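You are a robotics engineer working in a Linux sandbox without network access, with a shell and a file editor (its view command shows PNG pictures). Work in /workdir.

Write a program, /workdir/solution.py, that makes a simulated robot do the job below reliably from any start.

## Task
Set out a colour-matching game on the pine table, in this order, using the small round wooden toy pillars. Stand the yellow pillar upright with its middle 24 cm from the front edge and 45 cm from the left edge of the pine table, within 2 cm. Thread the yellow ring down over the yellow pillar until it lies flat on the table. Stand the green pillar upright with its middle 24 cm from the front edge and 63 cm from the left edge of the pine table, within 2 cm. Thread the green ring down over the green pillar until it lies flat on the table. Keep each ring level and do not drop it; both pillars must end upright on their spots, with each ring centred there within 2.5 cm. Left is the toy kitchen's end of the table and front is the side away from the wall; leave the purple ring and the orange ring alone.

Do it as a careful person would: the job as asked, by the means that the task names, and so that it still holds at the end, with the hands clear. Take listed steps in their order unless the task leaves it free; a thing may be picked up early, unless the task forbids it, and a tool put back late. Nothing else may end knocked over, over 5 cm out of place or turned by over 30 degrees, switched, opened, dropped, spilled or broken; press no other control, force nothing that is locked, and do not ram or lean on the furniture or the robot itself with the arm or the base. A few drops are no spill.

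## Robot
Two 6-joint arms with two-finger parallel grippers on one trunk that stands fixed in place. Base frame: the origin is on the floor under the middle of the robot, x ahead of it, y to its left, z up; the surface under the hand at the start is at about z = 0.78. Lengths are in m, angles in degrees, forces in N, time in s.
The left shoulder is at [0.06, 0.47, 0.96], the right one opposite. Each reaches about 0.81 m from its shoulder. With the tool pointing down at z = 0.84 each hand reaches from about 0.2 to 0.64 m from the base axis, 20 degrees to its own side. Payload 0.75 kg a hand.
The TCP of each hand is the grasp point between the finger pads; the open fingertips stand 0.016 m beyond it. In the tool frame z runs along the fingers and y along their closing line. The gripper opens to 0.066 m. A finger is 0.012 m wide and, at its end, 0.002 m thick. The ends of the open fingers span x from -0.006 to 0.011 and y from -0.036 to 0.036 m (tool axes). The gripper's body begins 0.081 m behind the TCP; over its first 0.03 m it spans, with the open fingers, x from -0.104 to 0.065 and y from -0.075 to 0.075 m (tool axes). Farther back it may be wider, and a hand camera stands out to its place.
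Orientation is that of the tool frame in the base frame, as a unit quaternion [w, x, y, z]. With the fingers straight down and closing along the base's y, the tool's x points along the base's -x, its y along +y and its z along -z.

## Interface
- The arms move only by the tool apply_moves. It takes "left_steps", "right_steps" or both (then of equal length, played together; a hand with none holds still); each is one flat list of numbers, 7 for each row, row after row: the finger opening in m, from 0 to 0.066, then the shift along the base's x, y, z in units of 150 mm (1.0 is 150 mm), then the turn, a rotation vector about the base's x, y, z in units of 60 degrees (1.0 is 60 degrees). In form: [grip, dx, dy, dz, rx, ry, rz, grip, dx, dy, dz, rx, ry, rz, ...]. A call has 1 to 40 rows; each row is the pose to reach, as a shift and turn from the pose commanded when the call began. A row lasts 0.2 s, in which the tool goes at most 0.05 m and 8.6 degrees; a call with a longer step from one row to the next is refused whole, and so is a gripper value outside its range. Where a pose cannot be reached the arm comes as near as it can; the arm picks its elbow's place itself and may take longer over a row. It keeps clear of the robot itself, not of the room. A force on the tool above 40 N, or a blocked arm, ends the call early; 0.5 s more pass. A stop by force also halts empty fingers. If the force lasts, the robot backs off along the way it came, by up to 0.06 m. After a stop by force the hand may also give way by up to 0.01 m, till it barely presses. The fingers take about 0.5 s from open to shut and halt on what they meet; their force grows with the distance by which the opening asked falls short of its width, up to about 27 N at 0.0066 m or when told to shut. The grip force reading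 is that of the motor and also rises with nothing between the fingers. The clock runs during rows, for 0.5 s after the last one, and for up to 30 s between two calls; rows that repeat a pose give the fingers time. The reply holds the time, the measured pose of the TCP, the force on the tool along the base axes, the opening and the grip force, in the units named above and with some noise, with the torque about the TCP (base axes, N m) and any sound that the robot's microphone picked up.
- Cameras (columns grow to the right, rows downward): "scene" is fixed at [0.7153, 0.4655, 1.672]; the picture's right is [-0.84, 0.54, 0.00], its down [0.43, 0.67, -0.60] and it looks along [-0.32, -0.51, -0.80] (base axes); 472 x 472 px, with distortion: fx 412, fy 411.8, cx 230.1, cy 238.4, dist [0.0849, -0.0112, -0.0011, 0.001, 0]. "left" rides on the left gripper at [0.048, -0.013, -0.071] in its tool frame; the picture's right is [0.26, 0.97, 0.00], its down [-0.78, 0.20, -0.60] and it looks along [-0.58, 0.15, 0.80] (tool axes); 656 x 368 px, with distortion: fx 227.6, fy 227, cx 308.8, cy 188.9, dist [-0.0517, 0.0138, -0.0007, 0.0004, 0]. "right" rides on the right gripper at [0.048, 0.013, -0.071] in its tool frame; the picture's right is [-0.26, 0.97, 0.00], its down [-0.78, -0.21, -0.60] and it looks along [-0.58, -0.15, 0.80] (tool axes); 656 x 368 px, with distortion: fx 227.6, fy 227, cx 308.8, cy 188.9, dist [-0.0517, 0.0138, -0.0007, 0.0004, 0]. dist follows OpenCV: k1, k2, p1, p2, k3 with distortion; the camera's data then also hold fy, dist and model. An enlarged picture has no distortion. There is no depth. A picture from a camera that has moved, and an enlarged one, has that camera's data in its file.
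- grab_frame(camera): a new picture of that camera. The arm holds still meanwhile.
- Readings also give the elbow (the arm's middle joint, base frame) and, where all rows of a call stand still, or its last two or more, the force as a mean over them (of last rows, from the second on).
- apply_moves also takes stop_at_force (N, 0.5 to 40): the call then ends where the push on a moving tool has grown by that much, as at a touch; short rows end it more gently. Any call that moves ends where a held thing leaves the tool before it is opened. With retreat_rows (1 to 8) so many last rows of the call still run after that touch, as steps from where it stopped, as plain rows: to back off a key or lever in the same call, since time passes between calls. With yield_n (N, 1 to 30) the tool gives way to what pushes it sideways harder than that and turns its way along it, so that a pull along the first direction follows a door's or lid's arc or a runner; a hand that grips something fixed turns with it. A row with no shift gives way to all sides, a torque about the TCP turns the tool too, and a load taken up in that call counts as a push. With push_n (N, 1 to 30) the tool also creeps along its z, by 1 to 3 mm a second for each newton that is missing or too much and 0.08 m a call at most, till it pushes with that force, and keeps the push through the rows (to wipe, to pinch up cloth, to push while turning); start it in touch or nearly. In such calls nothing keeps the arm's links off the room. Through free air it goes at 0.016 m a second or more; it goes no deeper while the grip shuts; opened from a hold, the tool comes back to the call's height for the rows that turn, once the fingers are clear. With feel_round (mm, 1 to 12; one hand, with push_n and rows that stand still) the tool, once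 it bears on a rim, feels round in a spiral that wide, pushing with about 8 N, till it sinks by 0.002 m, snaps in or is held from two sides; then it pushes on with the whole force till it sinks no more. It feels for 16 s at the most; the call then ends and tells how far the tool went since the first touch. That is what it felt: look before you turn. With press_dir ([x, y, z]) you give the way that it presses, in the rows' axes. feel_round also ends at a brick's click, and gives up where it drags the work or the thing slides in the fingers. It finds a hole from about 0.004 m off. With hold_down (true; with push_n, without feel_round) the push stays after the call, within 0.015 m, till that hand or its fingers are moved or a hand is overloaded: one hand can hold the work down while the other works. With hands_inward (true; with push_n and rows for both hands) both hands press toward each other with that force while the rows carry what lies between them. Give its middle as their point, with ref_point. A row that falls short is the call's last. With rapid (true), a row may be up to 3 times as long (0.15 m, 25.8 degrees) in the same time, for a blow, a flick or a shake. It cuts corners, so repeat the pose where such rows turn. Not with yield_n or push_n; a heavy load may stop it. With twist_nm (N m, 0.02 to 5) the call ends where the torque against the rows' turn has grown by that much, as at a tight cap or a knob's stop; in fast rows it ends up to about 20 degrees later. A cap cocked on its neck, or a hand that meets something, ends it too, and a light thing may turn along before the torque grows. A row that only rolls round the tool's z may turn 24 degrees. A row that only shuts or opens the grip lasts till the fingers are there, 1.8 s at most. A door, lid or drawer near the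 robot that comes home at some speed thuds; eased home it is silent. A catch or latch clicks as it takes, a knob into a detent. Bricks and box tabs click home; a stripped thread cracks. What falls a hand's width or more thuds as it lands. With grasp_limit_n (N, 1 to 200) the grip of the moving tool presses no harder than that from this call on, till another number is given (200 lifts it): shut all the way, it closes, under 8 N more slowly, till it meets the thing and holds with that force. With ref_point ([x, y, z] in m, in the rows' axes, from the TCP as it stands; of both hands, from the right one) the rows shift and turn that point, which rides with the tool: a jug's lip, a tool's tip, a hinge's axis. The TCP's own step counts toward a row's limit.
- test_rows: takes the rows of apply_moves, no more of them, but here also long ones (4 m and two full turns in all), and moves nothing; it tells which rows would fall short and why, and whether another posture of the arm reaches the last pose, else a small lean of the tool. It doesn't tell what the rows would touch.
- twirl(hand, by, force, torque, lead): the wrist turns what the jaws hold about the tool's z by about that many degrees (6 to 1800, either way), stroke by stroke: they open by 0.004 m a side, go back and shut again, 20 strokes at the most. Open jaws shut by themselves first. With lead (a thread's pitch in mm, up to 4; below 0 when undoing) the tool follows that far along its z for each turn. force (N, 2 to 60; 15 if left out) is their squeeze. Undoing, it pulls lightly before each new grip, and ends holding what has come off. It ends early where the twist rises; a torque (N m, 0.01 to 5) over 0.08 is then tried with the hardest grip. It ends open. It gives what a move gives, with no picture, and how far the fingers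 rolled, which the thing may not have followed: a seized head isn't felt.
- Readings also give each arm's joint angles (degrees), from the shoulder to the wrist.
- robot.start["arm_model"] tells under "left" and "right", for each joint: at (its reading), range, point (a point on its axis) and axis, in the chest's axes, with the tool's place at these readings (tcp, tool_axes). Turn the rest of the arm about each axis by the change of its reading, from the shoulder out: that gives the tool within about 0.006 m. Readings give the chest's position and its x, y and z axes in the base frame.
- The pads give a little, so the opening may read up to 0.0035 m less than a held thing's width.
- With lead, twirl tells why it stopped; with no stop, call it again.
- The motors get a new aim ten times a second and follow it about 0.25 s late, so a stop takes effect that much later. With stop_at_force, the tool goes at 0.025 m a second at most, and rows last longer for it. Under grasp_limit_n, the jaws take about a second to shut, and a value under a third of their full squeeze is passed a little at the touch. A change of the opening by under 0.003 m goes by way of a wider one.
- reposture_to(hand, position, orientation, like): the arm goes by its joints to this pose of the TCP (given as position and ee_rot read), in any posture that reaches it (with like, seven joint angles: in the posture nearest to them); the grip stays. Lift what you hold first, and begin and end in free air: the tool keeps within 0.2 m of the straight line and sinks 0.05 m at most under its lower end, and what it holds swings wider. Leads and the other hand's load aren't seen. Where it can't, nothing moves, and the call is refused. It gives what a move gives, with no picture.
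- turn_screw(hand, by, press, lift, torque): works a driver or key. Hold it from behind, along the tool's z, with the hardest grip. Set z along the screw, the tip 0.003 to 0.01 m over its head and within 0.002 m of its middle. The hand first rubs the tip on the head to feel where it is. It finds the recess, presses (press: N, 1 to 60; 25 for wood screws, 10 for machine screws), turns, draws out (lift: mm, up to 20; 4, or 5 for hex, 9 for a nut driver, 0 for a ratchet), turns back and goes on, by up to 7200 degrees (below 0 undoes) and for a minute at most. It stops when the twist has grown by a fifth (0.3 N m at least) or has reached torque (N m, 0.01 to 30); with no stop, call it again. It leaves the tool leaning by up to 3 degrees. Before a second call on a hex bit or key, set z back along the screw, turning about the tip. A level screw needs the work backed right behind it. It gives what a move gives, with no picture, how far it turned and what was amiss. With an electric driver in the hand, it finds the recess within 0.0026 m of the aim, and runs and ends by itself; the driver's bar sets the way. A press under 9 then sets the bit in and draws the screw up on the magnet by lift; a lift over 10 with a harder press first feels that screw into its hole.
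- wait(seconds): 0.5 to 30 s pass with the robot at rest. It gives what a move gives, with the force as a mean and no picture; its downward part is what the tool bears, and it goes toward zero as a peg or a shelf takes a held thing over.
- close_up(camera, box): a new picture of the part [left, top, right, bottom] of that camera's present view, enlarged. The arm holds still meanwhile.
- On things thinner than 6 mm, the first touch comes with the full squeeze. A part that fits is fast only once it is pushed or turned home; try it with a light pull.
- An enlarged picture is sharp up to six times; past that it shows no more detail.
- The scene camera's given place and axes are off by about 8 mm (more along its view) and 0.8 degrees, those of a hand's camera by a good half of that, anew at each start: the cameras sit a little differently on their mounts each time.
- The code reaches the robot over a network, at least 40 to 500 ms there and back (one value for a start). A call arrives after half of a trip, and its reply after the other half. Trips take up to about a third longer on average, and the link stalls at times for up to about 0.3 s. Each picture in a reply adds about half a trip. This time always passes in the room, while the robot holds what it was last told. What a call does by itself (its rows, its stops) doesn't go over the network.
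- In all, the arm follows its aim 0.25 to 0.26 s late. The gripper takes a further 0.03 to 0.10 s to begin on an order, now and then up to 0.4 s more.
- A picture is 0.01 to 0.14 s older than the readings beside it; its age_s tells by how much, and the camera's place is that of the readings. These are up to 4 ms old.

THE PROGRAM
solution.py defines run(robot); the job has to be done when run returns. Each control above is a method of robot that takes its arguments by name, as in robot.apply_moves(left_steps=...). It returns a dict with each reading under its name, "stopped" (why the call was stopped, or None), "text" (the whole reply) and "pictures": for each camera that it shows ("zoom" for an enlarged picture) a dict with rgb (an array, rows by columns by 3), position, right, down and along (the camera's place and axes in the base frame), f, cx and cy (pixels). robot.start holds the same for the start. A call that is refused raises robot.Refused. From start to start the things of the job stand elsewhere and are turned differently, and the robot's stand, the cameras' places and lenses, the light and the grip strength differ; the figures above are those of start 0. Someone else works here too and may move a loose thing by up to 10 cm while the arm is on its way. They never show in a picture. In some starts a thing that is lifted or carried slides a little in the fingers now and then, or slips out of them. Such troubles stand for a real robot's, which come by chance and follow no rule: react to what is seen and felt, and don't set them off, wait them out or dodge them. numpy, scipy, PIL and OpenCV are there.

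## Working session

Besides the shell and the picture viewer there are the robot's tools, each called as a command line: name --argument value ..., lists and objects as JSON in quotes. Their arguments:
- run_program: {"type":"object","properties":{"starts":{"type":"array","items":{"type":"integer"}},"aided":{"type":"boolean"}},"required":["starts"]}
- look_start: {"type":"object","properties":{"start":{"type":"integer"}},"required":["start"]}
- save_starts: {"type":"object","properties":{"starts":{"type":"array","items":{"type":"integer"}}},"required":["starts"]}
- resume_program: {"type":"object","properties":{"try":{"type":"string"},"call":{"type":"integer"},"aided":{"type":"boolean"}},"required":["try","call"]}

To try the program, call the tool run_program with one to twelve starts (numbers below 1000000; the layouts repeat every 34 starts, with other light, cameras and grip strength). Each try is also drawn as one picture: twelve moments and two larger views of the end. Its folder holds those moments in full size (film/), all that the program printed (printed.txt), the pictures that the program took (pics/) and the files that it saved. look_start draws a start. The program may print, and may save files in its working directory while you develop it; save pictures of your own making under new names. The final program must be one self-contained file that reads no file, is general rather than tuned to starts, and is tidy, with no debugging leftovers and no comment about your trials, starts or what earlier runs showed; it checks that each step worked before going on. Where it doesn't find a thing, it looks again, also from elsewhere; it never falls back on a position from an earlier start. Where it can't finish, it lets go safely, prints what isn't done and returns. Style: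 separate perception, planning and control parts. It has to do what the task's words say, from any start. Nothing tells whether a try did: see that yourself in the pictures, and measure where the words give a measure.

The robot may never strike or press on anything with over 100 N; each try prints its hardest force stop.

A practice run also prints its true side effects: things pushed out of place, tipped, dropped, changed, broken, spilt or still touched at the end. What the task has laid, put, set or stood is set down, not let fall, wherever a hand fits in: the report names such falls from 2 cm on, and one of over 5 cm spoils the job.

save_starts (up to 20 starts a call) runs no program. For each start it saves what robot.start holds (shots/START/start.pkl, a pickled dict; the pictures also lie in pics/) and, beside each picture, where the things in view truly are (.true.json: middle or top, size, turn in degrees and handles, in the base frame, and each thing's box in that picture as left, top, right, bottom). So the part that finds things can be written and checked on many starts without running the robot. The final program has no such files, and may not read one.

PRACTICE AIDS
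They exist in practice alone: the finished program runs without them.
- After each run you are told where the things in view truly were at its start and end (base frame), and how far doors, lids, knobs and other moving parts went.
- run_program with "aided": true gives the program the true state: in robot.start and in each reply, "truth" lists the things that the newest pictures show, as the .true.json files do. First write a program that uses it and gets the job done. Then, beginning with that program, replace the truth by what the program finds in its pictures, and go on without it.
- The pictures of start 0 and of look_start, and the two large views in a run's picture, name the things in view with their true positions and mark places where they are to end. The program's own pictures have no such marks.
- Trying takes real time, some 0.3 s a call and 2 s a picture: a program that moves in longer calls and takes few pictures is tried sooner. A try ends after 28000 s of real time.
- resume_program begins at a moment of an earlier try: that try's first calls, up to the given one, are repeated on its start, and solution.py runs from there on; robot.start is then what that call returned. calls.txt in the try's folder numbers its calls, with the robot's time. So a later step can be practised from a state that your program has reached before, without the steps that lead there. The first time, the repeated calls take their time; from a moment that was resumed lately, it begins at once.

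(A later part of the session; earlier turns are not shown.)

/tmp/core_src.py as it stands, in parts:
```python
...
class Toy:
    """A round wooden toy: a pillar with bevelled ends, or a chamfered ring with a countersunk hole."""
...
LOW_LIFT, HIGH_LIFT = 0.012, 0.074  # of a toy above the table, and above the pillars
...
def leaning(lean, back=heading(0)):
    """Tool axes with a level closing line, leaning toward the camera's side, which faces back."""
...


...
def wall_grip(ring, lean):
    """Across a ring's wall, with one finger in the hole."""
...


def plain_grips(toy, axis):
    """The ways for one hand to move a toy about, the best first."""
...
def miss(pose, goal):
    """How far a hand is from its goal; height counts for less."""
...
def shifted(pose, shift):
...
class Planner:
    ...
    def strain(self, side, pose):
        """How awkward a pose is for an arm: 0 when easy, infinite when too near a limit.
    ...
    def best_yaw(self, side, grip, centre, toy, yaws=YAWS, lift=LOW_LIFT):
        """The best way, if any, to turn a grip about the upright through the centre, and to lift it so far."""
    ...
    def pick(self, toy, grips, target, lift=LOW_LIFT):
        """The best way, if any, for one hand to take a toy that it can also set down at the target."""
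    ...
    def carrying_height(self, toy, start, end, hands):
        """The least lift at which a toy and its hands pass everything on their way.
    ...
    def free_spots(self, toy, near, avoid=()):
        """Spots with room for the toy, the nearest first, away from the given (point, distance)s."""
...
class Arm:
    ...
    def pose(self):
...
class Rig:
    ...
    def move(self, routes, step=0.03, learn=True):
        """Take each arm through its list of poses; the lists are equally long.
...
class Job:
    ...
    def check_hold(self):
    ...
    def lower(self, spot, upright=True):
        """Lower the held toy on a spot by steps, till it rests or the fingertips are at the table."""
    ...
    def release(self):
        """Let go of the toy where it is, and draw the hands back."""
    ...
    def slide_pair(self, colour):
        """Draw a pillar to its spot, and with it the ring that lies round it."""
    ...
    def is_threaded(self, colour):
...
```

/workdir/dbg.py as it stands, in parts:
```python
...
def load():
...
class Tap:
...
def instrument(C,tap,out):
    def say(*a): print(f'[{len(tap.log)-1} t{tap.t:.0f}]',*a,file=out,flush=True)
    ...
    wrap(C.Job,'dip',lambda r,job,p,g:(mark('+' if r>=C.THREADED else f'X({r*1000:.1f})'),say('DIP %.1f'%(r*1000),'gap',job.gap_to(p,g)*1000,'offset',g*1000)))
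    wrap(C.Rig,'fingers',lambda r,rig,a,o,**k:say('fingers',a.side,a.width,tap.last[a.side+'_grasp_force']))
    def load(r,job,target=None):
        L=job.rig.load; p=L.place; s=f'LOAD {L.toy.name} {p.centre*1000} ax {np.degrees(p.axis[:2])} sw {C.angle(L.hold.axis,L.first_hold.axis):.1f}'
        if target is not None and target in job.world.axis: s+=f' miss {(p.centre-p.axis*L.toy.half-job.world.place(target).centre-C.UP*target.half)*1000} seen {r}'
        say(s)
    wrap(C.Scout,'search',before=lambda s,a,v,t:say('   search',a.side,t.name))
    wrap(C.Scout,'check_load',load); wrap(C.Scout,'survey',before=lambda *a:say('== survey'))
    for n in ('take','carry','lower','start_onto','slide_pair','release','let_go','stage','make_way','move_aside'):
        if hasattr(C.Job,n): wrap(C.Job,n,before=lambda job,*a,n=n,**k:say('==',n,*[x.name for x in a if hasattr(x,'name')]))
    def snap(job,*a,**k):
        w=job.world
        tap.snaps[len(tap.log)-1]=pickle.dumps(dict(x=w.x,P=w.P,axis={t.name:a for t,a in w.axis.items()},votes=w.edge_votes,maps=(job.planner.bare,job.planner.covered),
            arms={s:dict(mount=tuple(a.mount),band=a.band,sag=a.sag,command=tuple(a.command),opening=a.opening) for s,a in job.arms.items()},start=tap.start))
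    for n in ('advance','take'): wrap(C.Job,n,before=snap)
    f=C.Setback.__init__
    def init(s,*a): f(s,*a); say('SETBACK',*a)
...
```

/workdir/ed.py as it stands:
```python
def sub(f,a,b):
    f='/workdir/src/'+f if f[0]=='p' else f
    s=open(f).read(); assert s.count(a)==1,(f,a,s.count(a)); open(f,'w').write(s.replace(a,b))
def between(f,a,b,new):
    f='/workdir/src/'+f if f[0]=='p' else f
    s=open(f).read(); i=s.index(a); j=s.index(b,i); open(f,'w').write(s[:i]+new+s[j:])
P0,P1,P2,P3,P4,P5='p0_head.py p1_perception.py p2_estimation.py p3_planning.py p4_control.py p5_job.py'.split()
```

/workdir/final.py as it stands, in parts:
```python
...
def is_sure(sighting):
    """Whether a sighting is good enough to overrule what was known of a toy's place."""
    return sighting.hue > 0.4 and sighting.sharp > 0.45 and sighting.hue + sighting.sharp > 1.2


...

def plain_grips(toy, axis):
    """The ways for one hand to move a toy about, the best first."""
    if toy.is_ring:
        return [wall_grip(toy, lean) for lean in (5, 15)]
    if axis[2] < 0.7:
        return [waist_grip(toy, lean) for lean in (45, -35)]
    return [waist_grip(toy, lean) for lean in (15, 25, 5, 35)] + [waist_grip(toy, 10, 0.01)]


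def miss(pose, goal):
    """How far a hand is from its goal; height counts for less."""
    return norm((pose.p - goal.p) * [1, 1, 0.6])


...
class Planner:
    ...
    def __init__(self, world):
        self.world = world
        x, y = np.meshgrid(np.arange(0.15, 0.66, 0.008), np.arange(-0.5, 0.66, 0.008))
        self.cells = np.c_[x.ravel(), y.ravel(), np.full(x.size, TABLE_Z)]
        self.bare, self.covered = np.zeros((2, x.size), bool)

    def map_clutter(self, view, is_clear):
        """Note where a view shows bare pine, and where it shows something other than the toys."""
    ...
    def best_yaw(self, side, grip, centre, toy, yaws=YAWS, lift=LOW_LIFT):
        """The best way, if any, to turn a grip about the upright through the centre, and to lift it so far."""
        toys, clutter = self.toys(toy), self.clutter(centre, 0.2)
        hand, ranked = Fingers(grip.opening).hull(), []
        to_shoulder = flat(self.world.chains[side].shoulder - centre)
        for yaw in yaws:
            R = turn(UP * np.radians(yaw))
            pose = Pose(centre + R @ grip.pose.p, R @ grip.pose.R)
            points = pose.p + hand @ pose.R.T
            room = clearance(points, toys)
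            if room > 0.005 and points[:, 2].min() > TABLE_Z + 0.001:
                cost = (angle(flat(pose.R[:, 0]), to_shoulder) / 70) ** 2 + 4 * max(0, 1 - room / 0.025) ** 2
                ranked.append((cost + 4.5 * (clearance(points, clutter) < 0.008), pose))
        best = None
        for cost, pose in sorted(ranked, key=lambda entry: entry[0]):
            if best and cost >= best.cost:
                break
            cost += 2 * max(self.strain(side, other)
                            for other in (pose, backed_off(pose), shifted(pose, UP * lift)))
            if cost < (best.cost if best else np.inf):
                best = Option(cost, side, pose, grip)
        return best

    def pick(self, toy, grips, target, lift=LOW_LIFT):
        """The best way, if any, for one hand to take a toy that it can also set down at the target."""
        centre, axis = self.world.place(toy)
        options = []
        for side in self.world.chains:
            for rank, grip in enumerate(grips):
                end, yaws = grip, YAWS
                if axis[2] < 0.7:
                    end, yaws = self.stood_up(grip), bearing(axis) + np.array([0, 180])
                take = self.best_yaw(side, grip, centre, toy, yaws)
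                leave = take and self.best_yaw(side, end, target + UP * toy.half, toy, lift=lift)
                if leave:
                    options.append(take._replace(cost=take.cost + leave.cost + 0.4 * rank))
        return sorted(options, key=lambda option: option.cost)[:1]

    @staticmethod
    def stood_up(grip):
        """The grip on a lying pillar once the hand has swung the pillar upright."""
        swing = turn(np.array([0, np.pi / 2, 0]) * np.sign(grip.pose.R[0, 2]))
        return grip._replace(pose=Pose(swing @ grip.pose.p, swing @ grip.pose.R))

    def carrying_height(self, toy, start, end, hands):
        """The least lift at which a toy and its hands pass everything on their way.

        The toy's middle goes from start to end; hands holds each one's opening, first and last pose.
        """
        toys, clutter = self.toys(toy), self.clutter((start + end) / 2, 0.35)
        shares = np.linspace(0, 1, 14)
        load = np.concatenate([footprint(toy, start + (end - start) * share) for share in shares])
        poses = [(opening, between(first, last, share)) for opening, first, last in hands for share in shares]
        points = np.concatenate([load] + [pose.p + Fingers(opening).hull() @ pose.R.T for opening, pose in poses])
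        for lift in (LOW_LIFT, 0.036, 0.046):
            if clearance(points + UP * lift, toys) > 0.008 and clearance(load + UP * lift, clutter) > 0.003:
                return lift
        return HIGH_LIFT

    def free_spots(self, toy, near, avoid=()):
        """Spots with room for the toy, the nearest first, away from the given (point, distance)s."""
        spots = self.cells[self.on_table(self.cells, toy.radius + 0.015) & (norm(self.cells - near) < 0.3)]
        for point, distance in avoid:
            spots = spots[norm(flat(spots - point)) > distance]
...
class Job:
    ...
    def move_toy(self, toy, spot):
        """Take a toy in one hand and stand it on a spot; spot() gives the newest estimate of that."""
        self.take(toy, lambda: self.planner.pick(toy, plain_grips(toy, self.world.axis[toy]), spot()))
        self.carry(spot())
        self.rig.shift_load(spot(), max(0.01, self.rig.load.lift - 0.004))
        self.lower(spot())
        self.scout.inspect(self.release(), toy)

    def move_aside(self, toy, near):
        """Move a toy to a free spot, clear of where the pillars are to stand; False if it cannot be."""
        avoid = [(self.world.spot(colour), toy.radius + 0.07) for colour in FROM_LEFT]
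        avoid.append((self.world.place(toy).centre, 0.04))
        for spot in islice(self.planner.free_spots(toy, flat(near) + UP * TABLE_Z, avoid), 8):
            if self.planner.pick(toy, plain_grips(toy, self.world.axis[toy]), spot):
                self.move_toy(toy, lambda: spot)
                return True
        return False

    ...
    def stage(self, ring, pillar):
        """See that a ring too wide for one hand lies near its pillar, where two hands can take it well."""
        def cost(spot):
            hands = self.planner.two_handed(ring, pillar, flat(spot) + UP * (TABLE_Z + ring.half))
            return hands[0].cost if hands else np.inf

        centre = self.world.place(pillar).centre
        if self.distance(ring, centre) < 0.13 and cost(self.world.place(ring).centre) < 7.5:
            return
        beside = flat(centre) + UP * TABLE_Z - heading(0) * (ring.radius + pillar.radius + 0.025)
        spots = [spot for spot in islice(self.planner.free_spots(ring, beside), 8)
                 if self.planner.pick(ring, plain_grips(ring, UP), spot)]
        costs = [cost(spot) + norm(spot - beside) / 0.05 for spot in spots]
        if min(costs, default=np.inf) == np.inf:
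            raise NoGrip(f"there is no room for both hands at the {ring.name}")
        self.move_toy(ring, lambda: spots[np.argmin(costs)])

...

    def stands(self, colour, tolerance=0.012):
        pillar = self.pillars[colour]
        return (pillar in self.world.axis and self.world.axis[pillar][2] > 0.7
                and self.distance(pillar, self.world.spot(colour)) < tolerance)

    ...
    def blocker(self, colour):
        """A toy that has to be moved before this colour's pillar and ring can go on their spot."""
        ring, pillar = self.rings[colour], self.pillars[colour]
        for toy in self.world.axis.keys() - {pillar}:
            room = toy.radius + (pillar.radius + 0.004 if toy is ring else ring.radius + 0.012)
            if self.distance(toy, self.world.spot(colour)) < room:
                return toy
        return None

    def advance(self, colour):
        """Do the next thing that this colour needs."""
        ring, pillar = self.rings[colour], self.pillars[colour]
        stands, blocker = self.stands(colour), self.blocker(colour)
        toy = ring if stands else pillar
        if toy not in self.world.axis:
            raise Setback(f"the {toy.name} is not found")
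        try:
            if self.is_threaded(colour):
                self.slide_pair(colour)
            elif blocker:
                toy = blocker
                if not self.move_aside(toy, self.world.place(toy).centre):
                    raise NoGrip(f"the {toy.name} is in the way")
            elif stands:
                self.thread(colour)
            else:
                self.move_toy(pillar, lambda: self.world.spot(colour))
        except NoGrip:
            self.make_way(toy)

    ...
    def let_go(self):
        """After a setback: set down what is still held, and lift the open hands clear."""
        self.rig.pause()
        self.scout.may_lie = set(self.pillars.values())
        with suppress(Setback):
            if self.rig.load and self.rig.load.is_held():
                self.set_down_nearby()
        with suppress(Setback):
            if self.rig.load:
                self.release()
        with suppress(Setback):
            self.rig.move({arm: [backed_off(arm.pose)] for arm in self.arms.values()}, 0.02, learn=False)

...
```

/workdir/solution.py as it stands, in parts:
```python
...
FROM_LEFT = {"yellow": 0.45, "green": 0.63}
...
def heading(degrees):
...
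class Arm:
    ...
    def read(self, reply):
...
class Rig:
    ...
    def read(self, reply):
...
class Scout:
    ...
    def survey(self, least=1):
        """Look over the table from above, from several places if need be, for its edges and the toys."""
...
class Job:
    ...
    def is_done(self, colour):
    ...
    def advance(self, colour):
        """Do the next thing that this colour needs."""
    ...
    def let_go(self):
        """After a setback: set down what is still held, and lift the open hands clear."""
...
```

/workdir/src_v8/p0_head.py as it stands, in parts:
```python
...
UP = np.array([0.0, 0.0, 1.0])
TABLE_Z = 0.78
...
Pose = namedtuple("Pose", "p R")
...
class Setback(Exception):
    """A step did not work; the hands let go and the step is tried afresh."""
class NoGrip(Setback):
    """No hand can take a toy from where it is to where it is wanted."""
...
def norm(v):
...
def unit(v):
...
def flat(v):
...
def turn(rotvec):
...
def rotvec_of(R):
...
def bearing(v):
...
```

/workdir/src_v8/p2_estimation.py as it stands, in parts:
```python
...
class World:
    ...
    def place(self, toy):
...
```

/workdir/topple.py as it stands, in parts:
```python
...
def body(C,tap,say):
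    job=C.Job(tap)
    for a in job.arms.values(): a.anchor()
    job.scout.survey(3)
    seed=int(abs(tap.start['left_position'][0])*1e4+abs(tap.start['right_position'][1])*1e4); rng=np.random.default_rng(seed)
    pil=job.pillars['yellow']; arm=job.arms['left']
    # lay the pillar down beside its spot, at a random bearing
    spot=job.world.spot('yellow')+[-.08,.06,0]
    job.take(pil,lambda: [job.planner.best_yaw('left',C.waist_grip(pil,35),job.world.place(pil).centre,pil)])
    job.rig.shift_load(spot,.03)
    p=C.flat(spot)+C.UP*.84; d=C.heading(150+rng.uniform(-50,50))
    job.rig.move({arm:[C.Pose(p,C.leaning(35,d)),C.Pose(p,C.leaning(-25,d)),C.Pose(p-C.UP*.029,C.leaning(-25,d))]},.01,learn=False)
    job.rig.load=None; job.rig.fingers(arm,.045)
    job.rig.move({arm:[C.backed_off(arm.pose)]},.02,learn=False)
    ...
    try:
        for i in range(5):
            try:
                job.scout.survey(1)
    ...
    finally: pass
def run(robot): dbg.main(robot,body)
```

View /workdir/view/m.png

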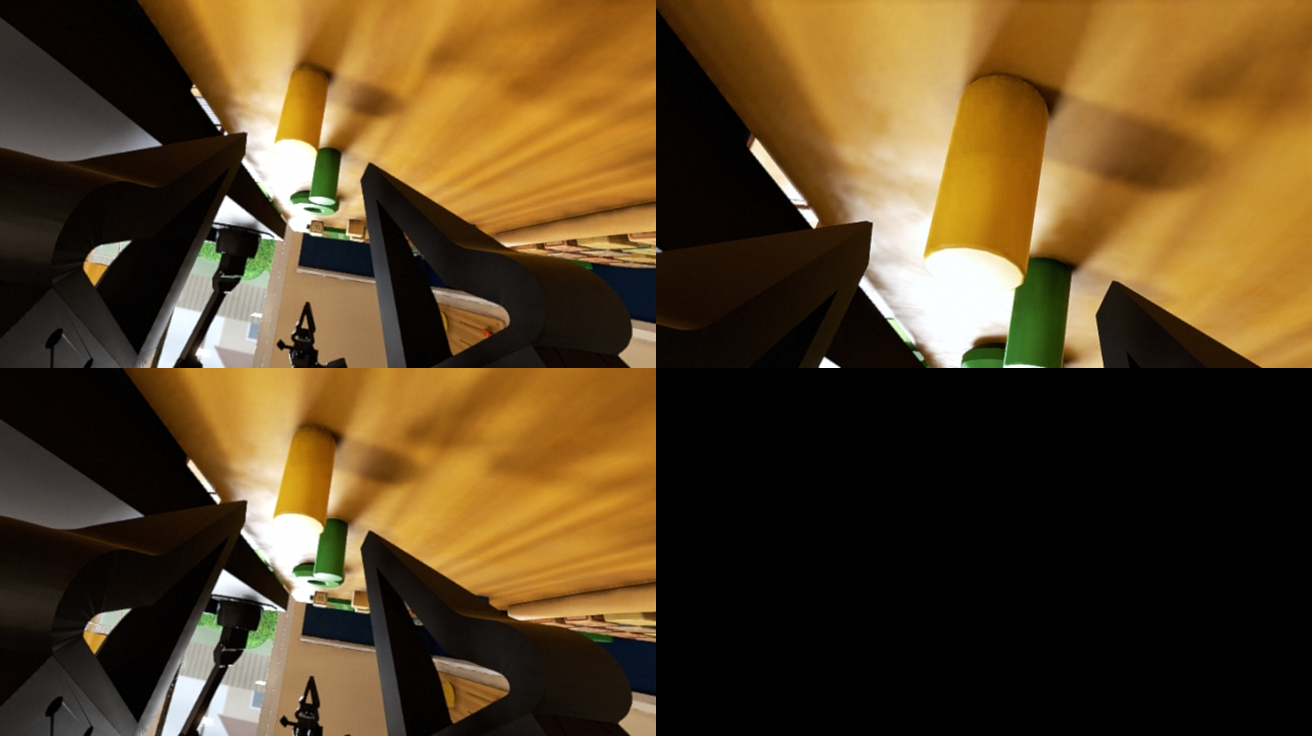

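```bash
cd /workdir && python - <<'EOF'
from ed import *
sub(P1,"    return sighting.hue > 0.4 and sighting.sharp > 0.45 and sighting.hue + sighting.sharp > 1.2",
"    return sighting.sharp > 0.85 or (sighting.sharp > 0.45 and sighting.hue + sighting.sharp > 1.2)")
between(P3,"def plain_grips(","def miss(",'''def plain_grips(toy):
    """The ways for one hand to move a toy about, the best first."""
    if toy.is_ring:
        return [wall_grip(toy, lean) for lean in (5, 15)]
    return [waist_grip(toy, lean) for lean in (15, 25, 5, 35)] + [waist_grip(toy, 10, 0.01)]


''')
sub(P3,'''        self.bare, self.covered = np.zeros((2, x.size), bool)
''','''        self.bare, self.covered = np.zeros((2, x.size), bool)
        self.shunned = []  # poses in which a hand has met with a setback
''')
sub(P3,'''                ranked.append((cost + 4.5''','''                cost += sum(max(0, 1 - norm(rotvec_of(pose.R @ other.R.T)) / 0.5)
                            for other in self.shunned if norm(pose.p - other.p) < 0.12)
                ranked.append((cost + 4.5''')
between(P3,"    def pick(self, toy, grips","    def carrying_height(",'''    def pick(self, toy, grips, target, lift=LOW_LIFT):
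        """The best way, if any, for one hand to take a toy that it can also set down at the target."""
        options = []
        for side in self.world.chains:
            for rank, grip in enumerate(grips):
                take = self.best_yaw(side, grip, self.world.place(toy).centre, toy)
                leave = take and self.best_yaw(side, grip, target + UP * toy.half, toy, lift=lift)
                if leave:
                    options.append(take._replace(cost=take.cost + leave.cost + 0.4 * rank))
        return sorted(options, key=lambda option: option.cost)[:1]

    def upending(self, pillar, side, grip, pose):
        """How a hand that holds a fallen pillar in this pose can best stand it up on a free spot.

        Returns the cost, and the hand's poses at that spot before and after its quarter turn.
        """
        swing = turn(np.array([0, np.pi / 2, 0]) * np.sign(grip.pose.R[0, 2]))
        stood = grip._replace(pose=Pose(grip.pose.p, swing @ grip.pose.R))
        shoulder, yaws = self.world.chains[side].shoulder, bearing(pose.R[:, 0]) + np.arange(-90, 91, 15)
        near = flat(shoulder) + 0.36 * unit(flat(pose.p - shoulder)) + UP * TABLE_Z
        routes = []
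        for spot in islice(self.free_spots(pillar, near), 12):
            leave = self.best_yaw(side, stood, spot + UP * pillar.half, pillar, yaws, HIGH_LIFT)
            if leave:
                lying = Pose(leave.pose.p, leave.pose.R @ stood.pose.R.T @ grip.pose.R)
                routes.append((leave.cost + 2 * self.strain(side, lying), [lying, leave.pose]))
        return min(routes, key=lambda route: route[0], default=(np.inf, []))

    def pick_fallen(self, pillar):
        """The best way, if any, for one hand to take a fallen pillar that it can then stand up."""
        (centre, axis), options = self.world.place(pillar), []
        for side in self.world.chains:
            for grip in (waist_grip(pillar, lean) for lean in (45, -35)):
                take = self.best_yaw(side, grip, centre, pillar, bearing(axis) + np.array([0, 180]))
                cost = take.cost + self.upending(pillar, side, grip, take.pose)[0] if take else np.inf
                if cost < np.inf:
                    options.append(take._replace(cost=cost))
        return sorted(options, key=lambda option: option.cost)[:1]

''')
sub(P5,"plain_grips(toy, self.world.axis[toy]), spot()))","plain_grips(toy), spot()))")
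sub(P5,"plain_grips(toy, self.world.axis[toy]), spot):","plain_grips(toy), spot):")
sub(P5,"plain_grips(ring, UP)","plain_grips(ring)")
sub(P5,'''    def move_aside(self, toy, near):
        """Move a toy to a free spot, clear of where the pillars are to stand; False if it cannot be."""
''','''    def stand_up(self, pillar):
        """Take a fallen pillar to a free spot and swing it upright there; False if no hand can."""
        if not self.planner.pick_fallen(pillar):
            return False
        self.take(pillar, lambda: self.planner.pick_fallen(pillar))
        (arm, grip), = self.rig.load.grips.items()
        _, poses = self.planner.upending(pillar, arm.side, grip, arm.pose)
        if not poses:
            raise Setback(f"there is no room to stand the {pillar.name} up")
        poses.insert(0, Pose(flat(arm.pose.p) + UP * poses[0].p[2], arm.pose.R))
        swept = Toy(pillar.colour, "pillar", np.hypot(pillar.radius, pillar.half), 2 * pillar.half)
        lift = self.planner.carrying_height(swept, poses[0].p, poses[1].p, [(arm.width, *poses[:2])])
        self.rig.move({arm: [shifted(pose, UP * lift) for pose in poses]}, 0.02)
        self.check_hold()
        self.lower(poses[-1].p)
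        self.release()
        return True

    def move_aside(self, toy, near):
        """Stand a toy on a free spot, clear of where the pillars are to go; False if it cannot be."""
        if self.has_fallen(toy):
            return self.stand_up(toy)
''')
sub(P5,'''    def stands(self, colour, tolerance=0.012):
        pillar = self.pillars[colour]
        return (pillar in self.world.axis and self.world.axis[pillar][2] > 0.7
''','''    def has_fallen(self, toy):
        return self.world.axis[toy][2] < 0.7

    def stands(self, colour, tolerance=0.012):
        pillar = self.pillars[colour]
        return (pillar in self.world.axis and not self.has_fallen(pillar)
''')
sub(P5,'''            if self.is_threaded(colour):
                self.slide_pair(colour)
            elif blocker:
                toy = blocker
                if not self.move_aside(toy, self.world.place(toy).centre):
                    raise NoGrip(f"the {toy.name} is in the way")
''','''            if blocker or self.has_fallen(toy):
                toy = blocker or toy
                if not self.move_aside(toy, self.world.place(toy).centre):
                    raise NoGrip(f"no hand can move the {toy.name}")
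            elif self.is_threaded(colour):
                self.slide_pair(colour)
''')
sub(P5,'''        for toy in self.world.axis.keys() - {pillar}:
            room''','''        for toy in self.world.axis.keys() - {pillar, self.is_threaded(colour) and ring}:
            room''')
sub(P5,'''        self.scout.may_lie = set(self.pillars.values())
''','''        self.scout.may_lie = set(self.pillars.values())
        self.planner.shunned += [arm.pose for arm in self.arms.values()]
''')
sub('dbg.py',"'make_way',","'make_way','stand_up',")
sub('topple.py',"C.waist_grip(pil,35)","C.waist_grip(pil,30)")
sub('topple.py',"C.leaning(35,d)),C.Pose(p,C.leaning(-25,d)),C.Pose(p-C.UP*.029,C.leaning(-25,d))","C.leaning(30,d)),C.Pose(p,C.leaning(-25,d)),C.Pose(p-C.UP*.029,C.leaning(-25,d))")
sub('topple.py',"rng.uniform(-50,50)","rng.uniform(-70,70)")
EOF
cat src/p0_head.py; sed -n '/^class World/,$p' src/p2_estimation.py
```

```text
"""Colour-matching game: stand two pillars on their spots and thread a ring over each.

The file has five parts: perception (pictures to poses), estimation (a Kalman filter over the
arms' unread joint errors, the table's corner and the toys), planning (grips and routes),
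control (moves that allow for the joints' friction) and the job itself.
Lengths are in metres and angles in degrees. A hand's pose is that of the point between its
fingertips, with the tool's axes.
"""
from collections import Counter, namedtuple
from contextlib import contextmanager, suppress
from itertools import islice

import cv2
import numpy as np
from scipy.spatial.transform import Rotation

UP = np.array([0.0, 0.0, 1.0])
TABLE_Z = 0.78
FROM_FRONT = 0.24
FROM_LEFT = {"yellow": 0.45, "green": 0.63}
TIP = np.array([0.0, 0.0, 0.016])  # the fingertips' middle, seen from the TCP
OPEN = 0.066
BORE = 0.016  # radius of a ring's hole
THREADED = 0.0045  # how far a pillar must be in the hole to guide the ring

Pose = namedtuple("Pose", "p R")
Place = namedtuple("Place", "centre axis")


class Setback(Exception):
    """A step did not work; the hands let go and the step is tried afresh."""


class NoGrip(Setback):
    """No hand can take a toy from where it is to where it is wanted."""


class Stopped(Setback):
    """The robot has ended a move early."""


def norm(v):
    return np.linalg.norm(v, axis=-1)


def unit(v):
    return v / np.maximum(norm(v), 1e-12)[..., None]


def flat(v):
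    return v * [1.0, 1.0, 0.0]


def turn(rotvec):
    return Rotation.from_rotvec(rotvec).as_matrix()


def rotvec_of(R):
    return Rotation.from_matrix(R).as_rotvec()


def angle(a, b):
    return np.degrees(np.arctan2(norm(np.cross(a, b)), a @ b))


def aligning(a, b):
    """The least rotation that takes direction a to direction b."""
    return turn(unit(np.cross(a, b)) * np.radians(angle(a, b)))


def heading(degrees):
    return np.array([np.cos(np.radians(degrees)), np.sin(np.radians(degrees)), 0.0])


def bearing(v):
    return np.degrees(np.arctan2(v[1], v[0]))


def nearest_rotation(columns):
    u, _, vt = np.linalg.svd(np.array(columns, float).T)
    return u @ vt


class World:
    """A Kalman filter over all that the readings do not tell.

    Each joint has a fixed offset and a slack that changes as the arm moves. The table is known by
    its front left corner and its yaw, and each toy by the place of its middle.
    """

    OFFSET = np.array([1.0, 0.8, 1.0, 2.2, 1.8, 2.3])
    SLACK = np.array([0.15, 0.15, 0.25, 0.5, 0.5, 0.5])
    SLACK_TRAVEL = 60.0
    TABLE = slice(24, 27)

    def __init__(self, chains, toys):
        self.chains = chains
        self.offset = {side: slice(12 * i, 12 * i + 6) for i, side in enumerate(chains)}
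        self.slack = {side: slice(12 * i + 6, 12 * i + 12) for i, side in enumerate(chains)}
        self.slot = {toy: slice(27 + 2 * i, 29 + 2 * i) for i, toy in enumerate(toys)}
        self.x = np.r_[np.zeros(24), 0.22, 0.57, 0.0, np.zeros(2 * len(toys))]
        self.P = np.diag(np.r_[self.OFFSET, self.SLACK, self.OFFSET, self.SLACK, 0.1, 0.1, 2.0,
                               np.full(2 * len(toys), 0.1)] ** 2)
        self.axis = {}  # of each toy whose place is known
        self.edge_votes = {"front": 0, "left": 0}  # pictures that agree on each edge

    def joint_errors(self, side, x=None):
        x = self.x if x is None else x
        return x[self.offset[side]] + x[self.slack[side]]

    def tcp(self, side, q, x=None):
        return self.chains[side].tcp(q + self.joint_errors(side, x))

    def place(self, toy):
        axis = self.axis[toy]
        return Place(np.r_[self.x[self.slot[toy]], TABLE_Z + toy.resting_height(axis)], axis)

    def table(self, x=None):
        """The table's front left corner and the outward directions of its front and left edge."""
        front, left, yaw = (self.x if x is None else x)[self.TABLE]
        return np.array([front, left, TABLE_Z]), {"front": heading(yaw + 180), "left": heading(yaw + 90)}

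    def spot(self, colour):
        corner, outward = self.table()
        return corner - FROM_FRONT * outward["front"] - FROM_LEFT[colour] * outward["left"]

    def arm_moved(self, side, travel):
        kept, s = np.exp(-travel / self.SLACK_TRAVEL), self.slack[side]
        self.x[s] *= kept
        self.P[s] *= kept
        self.P[:, s] *= kept
        self.P[s, s] += np.diag(self.SLACK ** 2) * (1 - kept ** 2)

    def put(self, toy, place):
        """Take the toy to be about at this place, whatever was known of it before."""
        s = self.slot[toy]
        self.x[s], self.axis[toy] = place.centre[:2], place.axis
        self.P[s] = self.P[:, s] = 0
        self.P[s, s] = np.eye(2) * 0.1 ** 2

    def forget(self, toy):
        self.axis.pop(toy, None)

    def _update(self, residual, covariance, gate):
        """An iterated filter step that drives the residual to zero; False if it is too unlikely."""
        x = self.x
        for _ in range(2):
            r = residual(x)
            H = np.stack([residual(x + d) - r for d in 1e-5 * np.eye(len(x))], 1) / 1e-5
            surprise = H @ (x - self.x) - r
            weight = np.linalg.inv(H @ self.P @ H.T + covariance)
            gain = self.P @ H.T @ weight
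            x = self.x + gain @ surprise
        if surprise @ weight @ surprise > gate:
            return False
        self.x, self.P = x, self.P - gain @ H @ self.P
        self.P = (self.P + self.P.T) / 2
        return True

    def anchored(self, camera, sighting):
        """A function that gives the middle and the axis of a sighted toy for a state of the filter.

        camera gives the pose of the camera for such a state.
        """
        eye = camera(self.x)
        centre, axis = (sighting.centre - eye.p) @ eye.R, sighting.axis @ eye.R

        def located(x):
            pose = camera(x)
            return np.r_[pose.p + pose.R @ centre, pose.R @ axis]

        return located

    def see_twice(self, first, second, covariance):
        """Take in that two anchored sightings are of one and the same level toy."""
        self._update(lambda x: (first(x) - second(x))[:5], covariance[:5, :5], 40)

    def see_toy(self, camera, toy, sighting, may_have_moved):
        """Take in a toy that rests on the table; False if it does not seem to."""
        located = self.anchored(camera, sighting)
        upright = abs(sighting.axis[2]) > 0.7
        rows, height = [0, 1, 2, 3, 4] if upright else [0, 1, 2, 5], toy.resting_height(sighting.axis)
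        covariance, s = sighting.covariance[np.ix_(rows, rows)], self.slot[toy]

        def residual(x):
            return (located(x) - np.r_[x[s], TABLE_Z + height, 0, 0, 0])[rows]

        self.P[s, s] += np.eye(2) * 0.0002 ** 2
        if toy not in self.axis or not self._update(residual, covariance, 20):
            before = self.x.copy(), self.P.copy(), dict(self.axis)
            self.put(toy, sighting)
            if not (may_have_moved and self._update(residual, covariance, 30)):
                self.x, self.P, self.axis = before
                return False
        self.axis[toy] = UP if upright else unit(flat(located(self.x)[3:]))
        return True

    def see_edge(self, camera, name, points):
        eye = camera(self.x)
        rays = (points - eye.p) @ eye.R

        def residual(x):
            pose, (corner, outward) = camera(x), self.table(x)
            d = rays @ pose.R.T
            return (pose.p + d * (TABLE_Z - pose.p[2]) / d[:, 2:] - corner) @ outward[name]

        covariance = np.diag(0.005 * norm(rays)) ** 2 + 0.0015 ** 2
        if self._update(residual, covariance, 11):
            self.edge_votes[name] += 1
        elif self.edge_votes[name] == 1:
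            i = self.TABLE.start + list(self.edge_votes).index(name)
            self.P[i, i] += 0.1 ** 2
            self.edge_votes[name] = int(self._update(residual, covariance, 11))
```

```bash
cd /workdir && python - <<'EOF'
from ed import *
sub(P5,"self.world.axis.keys() - {pillar, self.is_threaded(colour) and ring}:","self.world.axis.keys() - ({pillar, ring} if self.is_threaded(colour) else {pillar}):")
s=open('topple.py').read()
i=s.index("    try:\n        for i in range(5)"); j=s.index("def run(robot)")
s=s[:i]+'''    def until(cond,name):
        for i in range(6):
            try:
                job.scout.survey(1)
                if cond(): print(name,'OK after',i); return
                job.advance('yellow')
            except C.Setback as s: print('Setback',s); job.let_go()
        print(name,'FAILED')
    d=C.heading(rng.uniform(90,270))*rng.uniform(.03,.06); front=C.FROM_FRONT
    C.FROM_FRONT+=d[0]; C.FROM_LEFT['yellow']-=d[1]
    until(lambda: job.stands('yellow'),'stand')
    until(lambda: job.is_done('yellow'),'thread')
    C.FROM_FRONT=front; C.FROM_LEFT['yellow']=.45; say('== SLIDE TEST',d)
    until(lambda: job.is_done('yellow'),'slide')
'''+s[j:]
open('topple.py','w').write(s)
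EOF
python -c "import topple,dbg; dbg.load()" && cp topple.py solution.py
```

```text
(no output)
```

run_program --starts '[0,7,13,5]' --aided true

```text
start 0: the program ran to its end; ended at 369 s after 218 calls; force stops 0; side effects: toy pillar tipped; picture: runs/047_start0/film.png
truly, at the start (base frame, m): toy pillar middle [0.379, 0.08, 0.81], turned 107.0 degrees; pine table top [0.47, -0.245, 0.78], turned -90.0 degrees; stacking ring middle [0.391, 0.235, 0.793], turned 44.0 degrees; toy pillar middle [0.396, 0.027, 0.81], turned -36.0 degrees; stacking ring middle [0.368, -0.092, 0.793], turned 45.0 degrees; letter block X middle [0.486, -0.35, 0.799], turned -90.0 degrees; letter block V middle [0.555, -0.333, 0.799], turned -90.0 degrees; letter block W middle [0.386, -0.43, 0.799], turned -90.0 degrees; board book middle [0.646, -0.3, 0.788], turned -90.0 degrees; letter block Y middle [0.506, -0.43, 0.799], turned -90.0 degrees
truly, at the end (base frame, m): toy pillar middle [0.475, 0.116, 0.81], turned 45.0 degrees; pine table top [0.47, -0.245, 0.78], turned -90.0 degrees; stacking ring middle [0.475, 0.116, 0.793], turned 11.0 degrees; toy pillar middle [0.396, 0.027, 0.81], turned -36.0 degrees; stacking ring middle [0.368, -0.092, 0.793], turned 45.0 degrees; letter block X middle [0.486, -0.35, 0.799], turned -90.0 degrees; letter block V middle [0.555, -0.333, 0.799], turned -90.0 degrees; letter block W middle [0.386, -0.43, 0.799], turned -90.0 degrees; letter block Y middle [0.506, -0.43, 0.799], turned -90.0 degrees; board book middle [0.646, -0.3, 0.788], turned -90.0 degrees
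pushed toward 175 [([0.407, 0.176, 0.795], 90), ([0.396, 0.027, 0.81], 0)]
stand OK after 3
thread OK after 1
slide OK after 1
dips hhhX(-0.4)hhh+ calls 219 time 368.7 cpu 79

start 7: the program ran to its end; ended at 247 s after 159 calls; force stops 0; side effects: toy pillar tipped; picture: runs/047_start7/film.png
truly, at the start (base frame, m): toy pillar middle [0.267, 0.12, 0.81], turned 143.0 degrees; pine table top [0.42, -0.245, 0.78], turned -90.0 degrees; stacking ring middle [0.276, 0.359, 0.793], turned 46.0 degrees; toy pillar middle [0.28, 0.027, 0.81], turned 157.0 degrees; stacking ring middle [0.339, -0.262, 0.793], turned 87.0 degrees; toy car middle [0.629, 0.46, 0.802], turned -60.0 degrees; toy van middle [0.691, 0.341, 0.802], turned -110.0 degrees; stacking ring middle [0.689, 0.445, 0.813], turned -79.0 degrees; letter block X middle [0.37, -0.379, 0.799], turned -90.0 degrees; letter block V middle [0.44, -0.361, 0.799], turned -90.0 degrees
truly, at the end (base frame, m): toy pillar middle [0.428, 0.12, 0.81], turned -27.0 degrees; pine table top [0.42, -0.245, 0.78], turned -90.0 degrees; stacking ring middle [0.428, 0.121, 0.793], turned -4.0 degrees; toy pillar middle [0.28, 0.027, 0.81], turned 157.0 degrees; stacking ring middle [0.339, -0.262, 0.793], turned 87.0 degrees; letter block X middle [0.37, -0.379, 0.799], turned -90.0 degrees; letter block W middle [0.27, -0.459, 0.799], turned -90.0 degrees; letter block V middle [0.44, -0.361, 0.799], turned -90.0 degrees; letter block Y middle [0.39, -0.459, 0.799], turned -90.0 degrees; board book middle [0.53, -0.329, 0.788], turned -90.0 degrees; board book middle [0.31, -0.589, 0.788], turned -84.0 degrees
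pushed toward 172 [([0.349, 0.186, 0.795], 90), ([0.28, 0.027, 0.81], 0)]
stand OK after 2
thread OK after 1
slide OK after 1
dips hhhh+ calls 160 time 246.9 cpu 32

start 13: the program ran to its end; ended at 422 s after 282 calls; force stops 0; side effects: toy pillar tipped; toy pillar was dropped, not set down; picture: runs/047_start13/film.png
truly, at the start (base frame, m): toy pillar middle [0.295, 0.106, 0.81], turned 116.0 degrees; pine table top [0.42, -0.245, 0.78], turned -90.0 degrees; stacking ring middle [0.424, 0.214, 0.793], turned -99.0 degrees; toy pillar middle [0.314, -0.003, 0.81], turned 157.0 degrees; stacking ring middle [0.294, -0.189, 0.793], turned 152.0 degrees; letter block X middle [0.397, -0.35, 0.799], turned -90.0 degrees; letter block V middle [0.467, -0.333, 0.799], turned -90.0 degrees; board book middle [0.557, -0.3, 0.788], turned -90.0 degrees; letter block W middle [0.297, -0.43, 0.799], turned -90.0 degrees; letter block Y middle [0.417, -0.43, 0.799], turned -90.0 degrees; letter block I middle [0.729, -0.105, 0.803], turned -92.0 degrees; letter block E middle [0.729, -0.047, 0.803], turned -95.0 degrees; letter block M middle [0.729, -0.159, 0.803], turned -90.0 degrees; letter block A middle [0.729, 0.014, 0.803], turned -87.0 degrees; letter block R middle [0.729, -0.218, 0.803], turned -96.0 degrees
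truly, at the end (base frame, m): toy pillar middle [0.215, -0.196, 0.795], turned -6.0 degrees; pine table top [0.42, -0.245, 0.78], turned -90.0 degrees; stacking ring middle [0.424, 0.214, 0.793], turned -99.0 degrees; toy pillar middle [0.314, -0.003, 0.81], turned 157.0 degrees; stacking ring middle [0.294, -0.189, 0.793], turned 151.0 degrees; letter block X middle [0.397, -0.35, 0.799], turned -90.0 degrees; letter block V middle [0.467, -0.333, 0.799], turned -90.0 degrees; toy car middle [0.629, 0.46, 0.802], turned -60.0 degrees
pushed toward 87 [([0.348, 0.174, 0.795], 90), ([0.314, -0.003, 0.81], 0)]
Setback the yellow pillar does not come down
Setback could not line up with the yellow pillar
Setback the yellow pillar does not come down
Setback a move was refused (row 1 steps farther than a row can; nothing moved)
Setback a move was refused (row 1 steps farther than a row can; nothing moved)
Setback a move was refused (row 1 steps farther than a row can; nothing moved)
stand FAILED
Setback a move was refused (row 1 steps farther than a row can; nothing moved)
Setback a move was refused (row 1 steps farther than a row can; nothing moved)
Setback a move was refused (row 1 steps farther than a row can; nothing moved)
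Setback a move was refused (row 1 steps farther than a row can; nothing moved)
Setback a move was refused (row 1 steps farther than a row can; nothing moved)
Setback a move was refused (row 1 steps farther than a row can; nothing moved)
thread FAILED
Setback a move was refused (row 1 steps farther than a row can; nothing moved)
Setback a move was refused (row 1 steps farther than a row can; nothing moved)
Setback a move was refused (row 1 steps farther than a row can; nothing moved)
Setback a move was refused (row 1 steps farther than a row can; nothing moved)
Setback a move was refused (row 1 steps farther than a row can; nothing moved)
Setback a move was refused (row 1 steps farther than a row can; nothing moved)
slide FAILED
dips calls 250 time 421.9 cpu 85

start 5: the program ran to its end; ended at 51 s after 39 calls; force stops 0; side effects: toy pillar tipped; picture: runs/047_start5/film.png
truly, at the start (base frame, m): toy pillar middle [0.4, 0.019, 0.81], turned 68.0 degrees; pine table top [0.47, -0.295, 0.78], turned -90.0 degrees; stacking ring middle [0.277, 0.223, 0.793], turned -11.0 degrees; toy pillar middle [0.406, -0.046, 0.81], turned 145.0 degrees; stacking ring middle [0.48, -0.237, 0.793], turned 103.0 degrees; letter block X middle [0.486, -0.4, 0.799], turned -90.0 degrees; letter block V middle [0.556, -0.383, 0.799], turned -90.0 degrees; letter block W middle [0.386, -0.48, 0.799], turned -90.0 degrees; letter block Y middle [0.506, -0.48, 0.799], turned -90.0 degrees; board book middle [0.646, -0.35, 0.788], turned -90.0 degrees
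truly, at the end (base frame, m): toy pillar middle [0.396, 0.124, 0.795], turned 17.0 degrees; pine table top [0.47, -0.295, 0.78], turned -90.0 degrees; stacking ring middle [0.277, 0.223, 0.793], turned -11.0 degrees; toy pillar middle [0.406, -0.046, 0.81], turned 145.0 degrees; stacking ring middle [0.48, -0.237, 0.793], turned 103.0 degrees; letter block W middle [0.386, -0.48, 0.799], turned -90.0 degrees; letter block X middle [0.486, -0.4, 0.799], turned -90.0 degrees; letter block Y middle [0.506, -0.48, 0.799], turned -90.0 degrees; letter block V middle [0.556, -0.383, 0.799], turned -90.0 degrees; board book middle [0.426, -0.61, 0.788], turned -84.0 degrees; toy van middle [0.741, 0.291, 0.802], turned -110.0 degrees; toy car middle [0.679, 0.41, 0.802], turned -60.0 degrees; letter block A middle [0.779, -0.036, 0.803], turned -87.0 degrees; wax crayon middle [0.6, -0.57, 0.786], turned -87.0 degrees; board book middle [0.646, -0.35, 0.788], turned -90.0 degrees; wax crayon middle [0.59, -0.6, 0.786], turned -92.0 degrees
_src.py", line 1086, in joints_for
    raise Setback(f"the {self.side} arm cannot reach")
core.Setback: the left arm cannot reach

dips calls 40 time 51.1 cpu 6
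```

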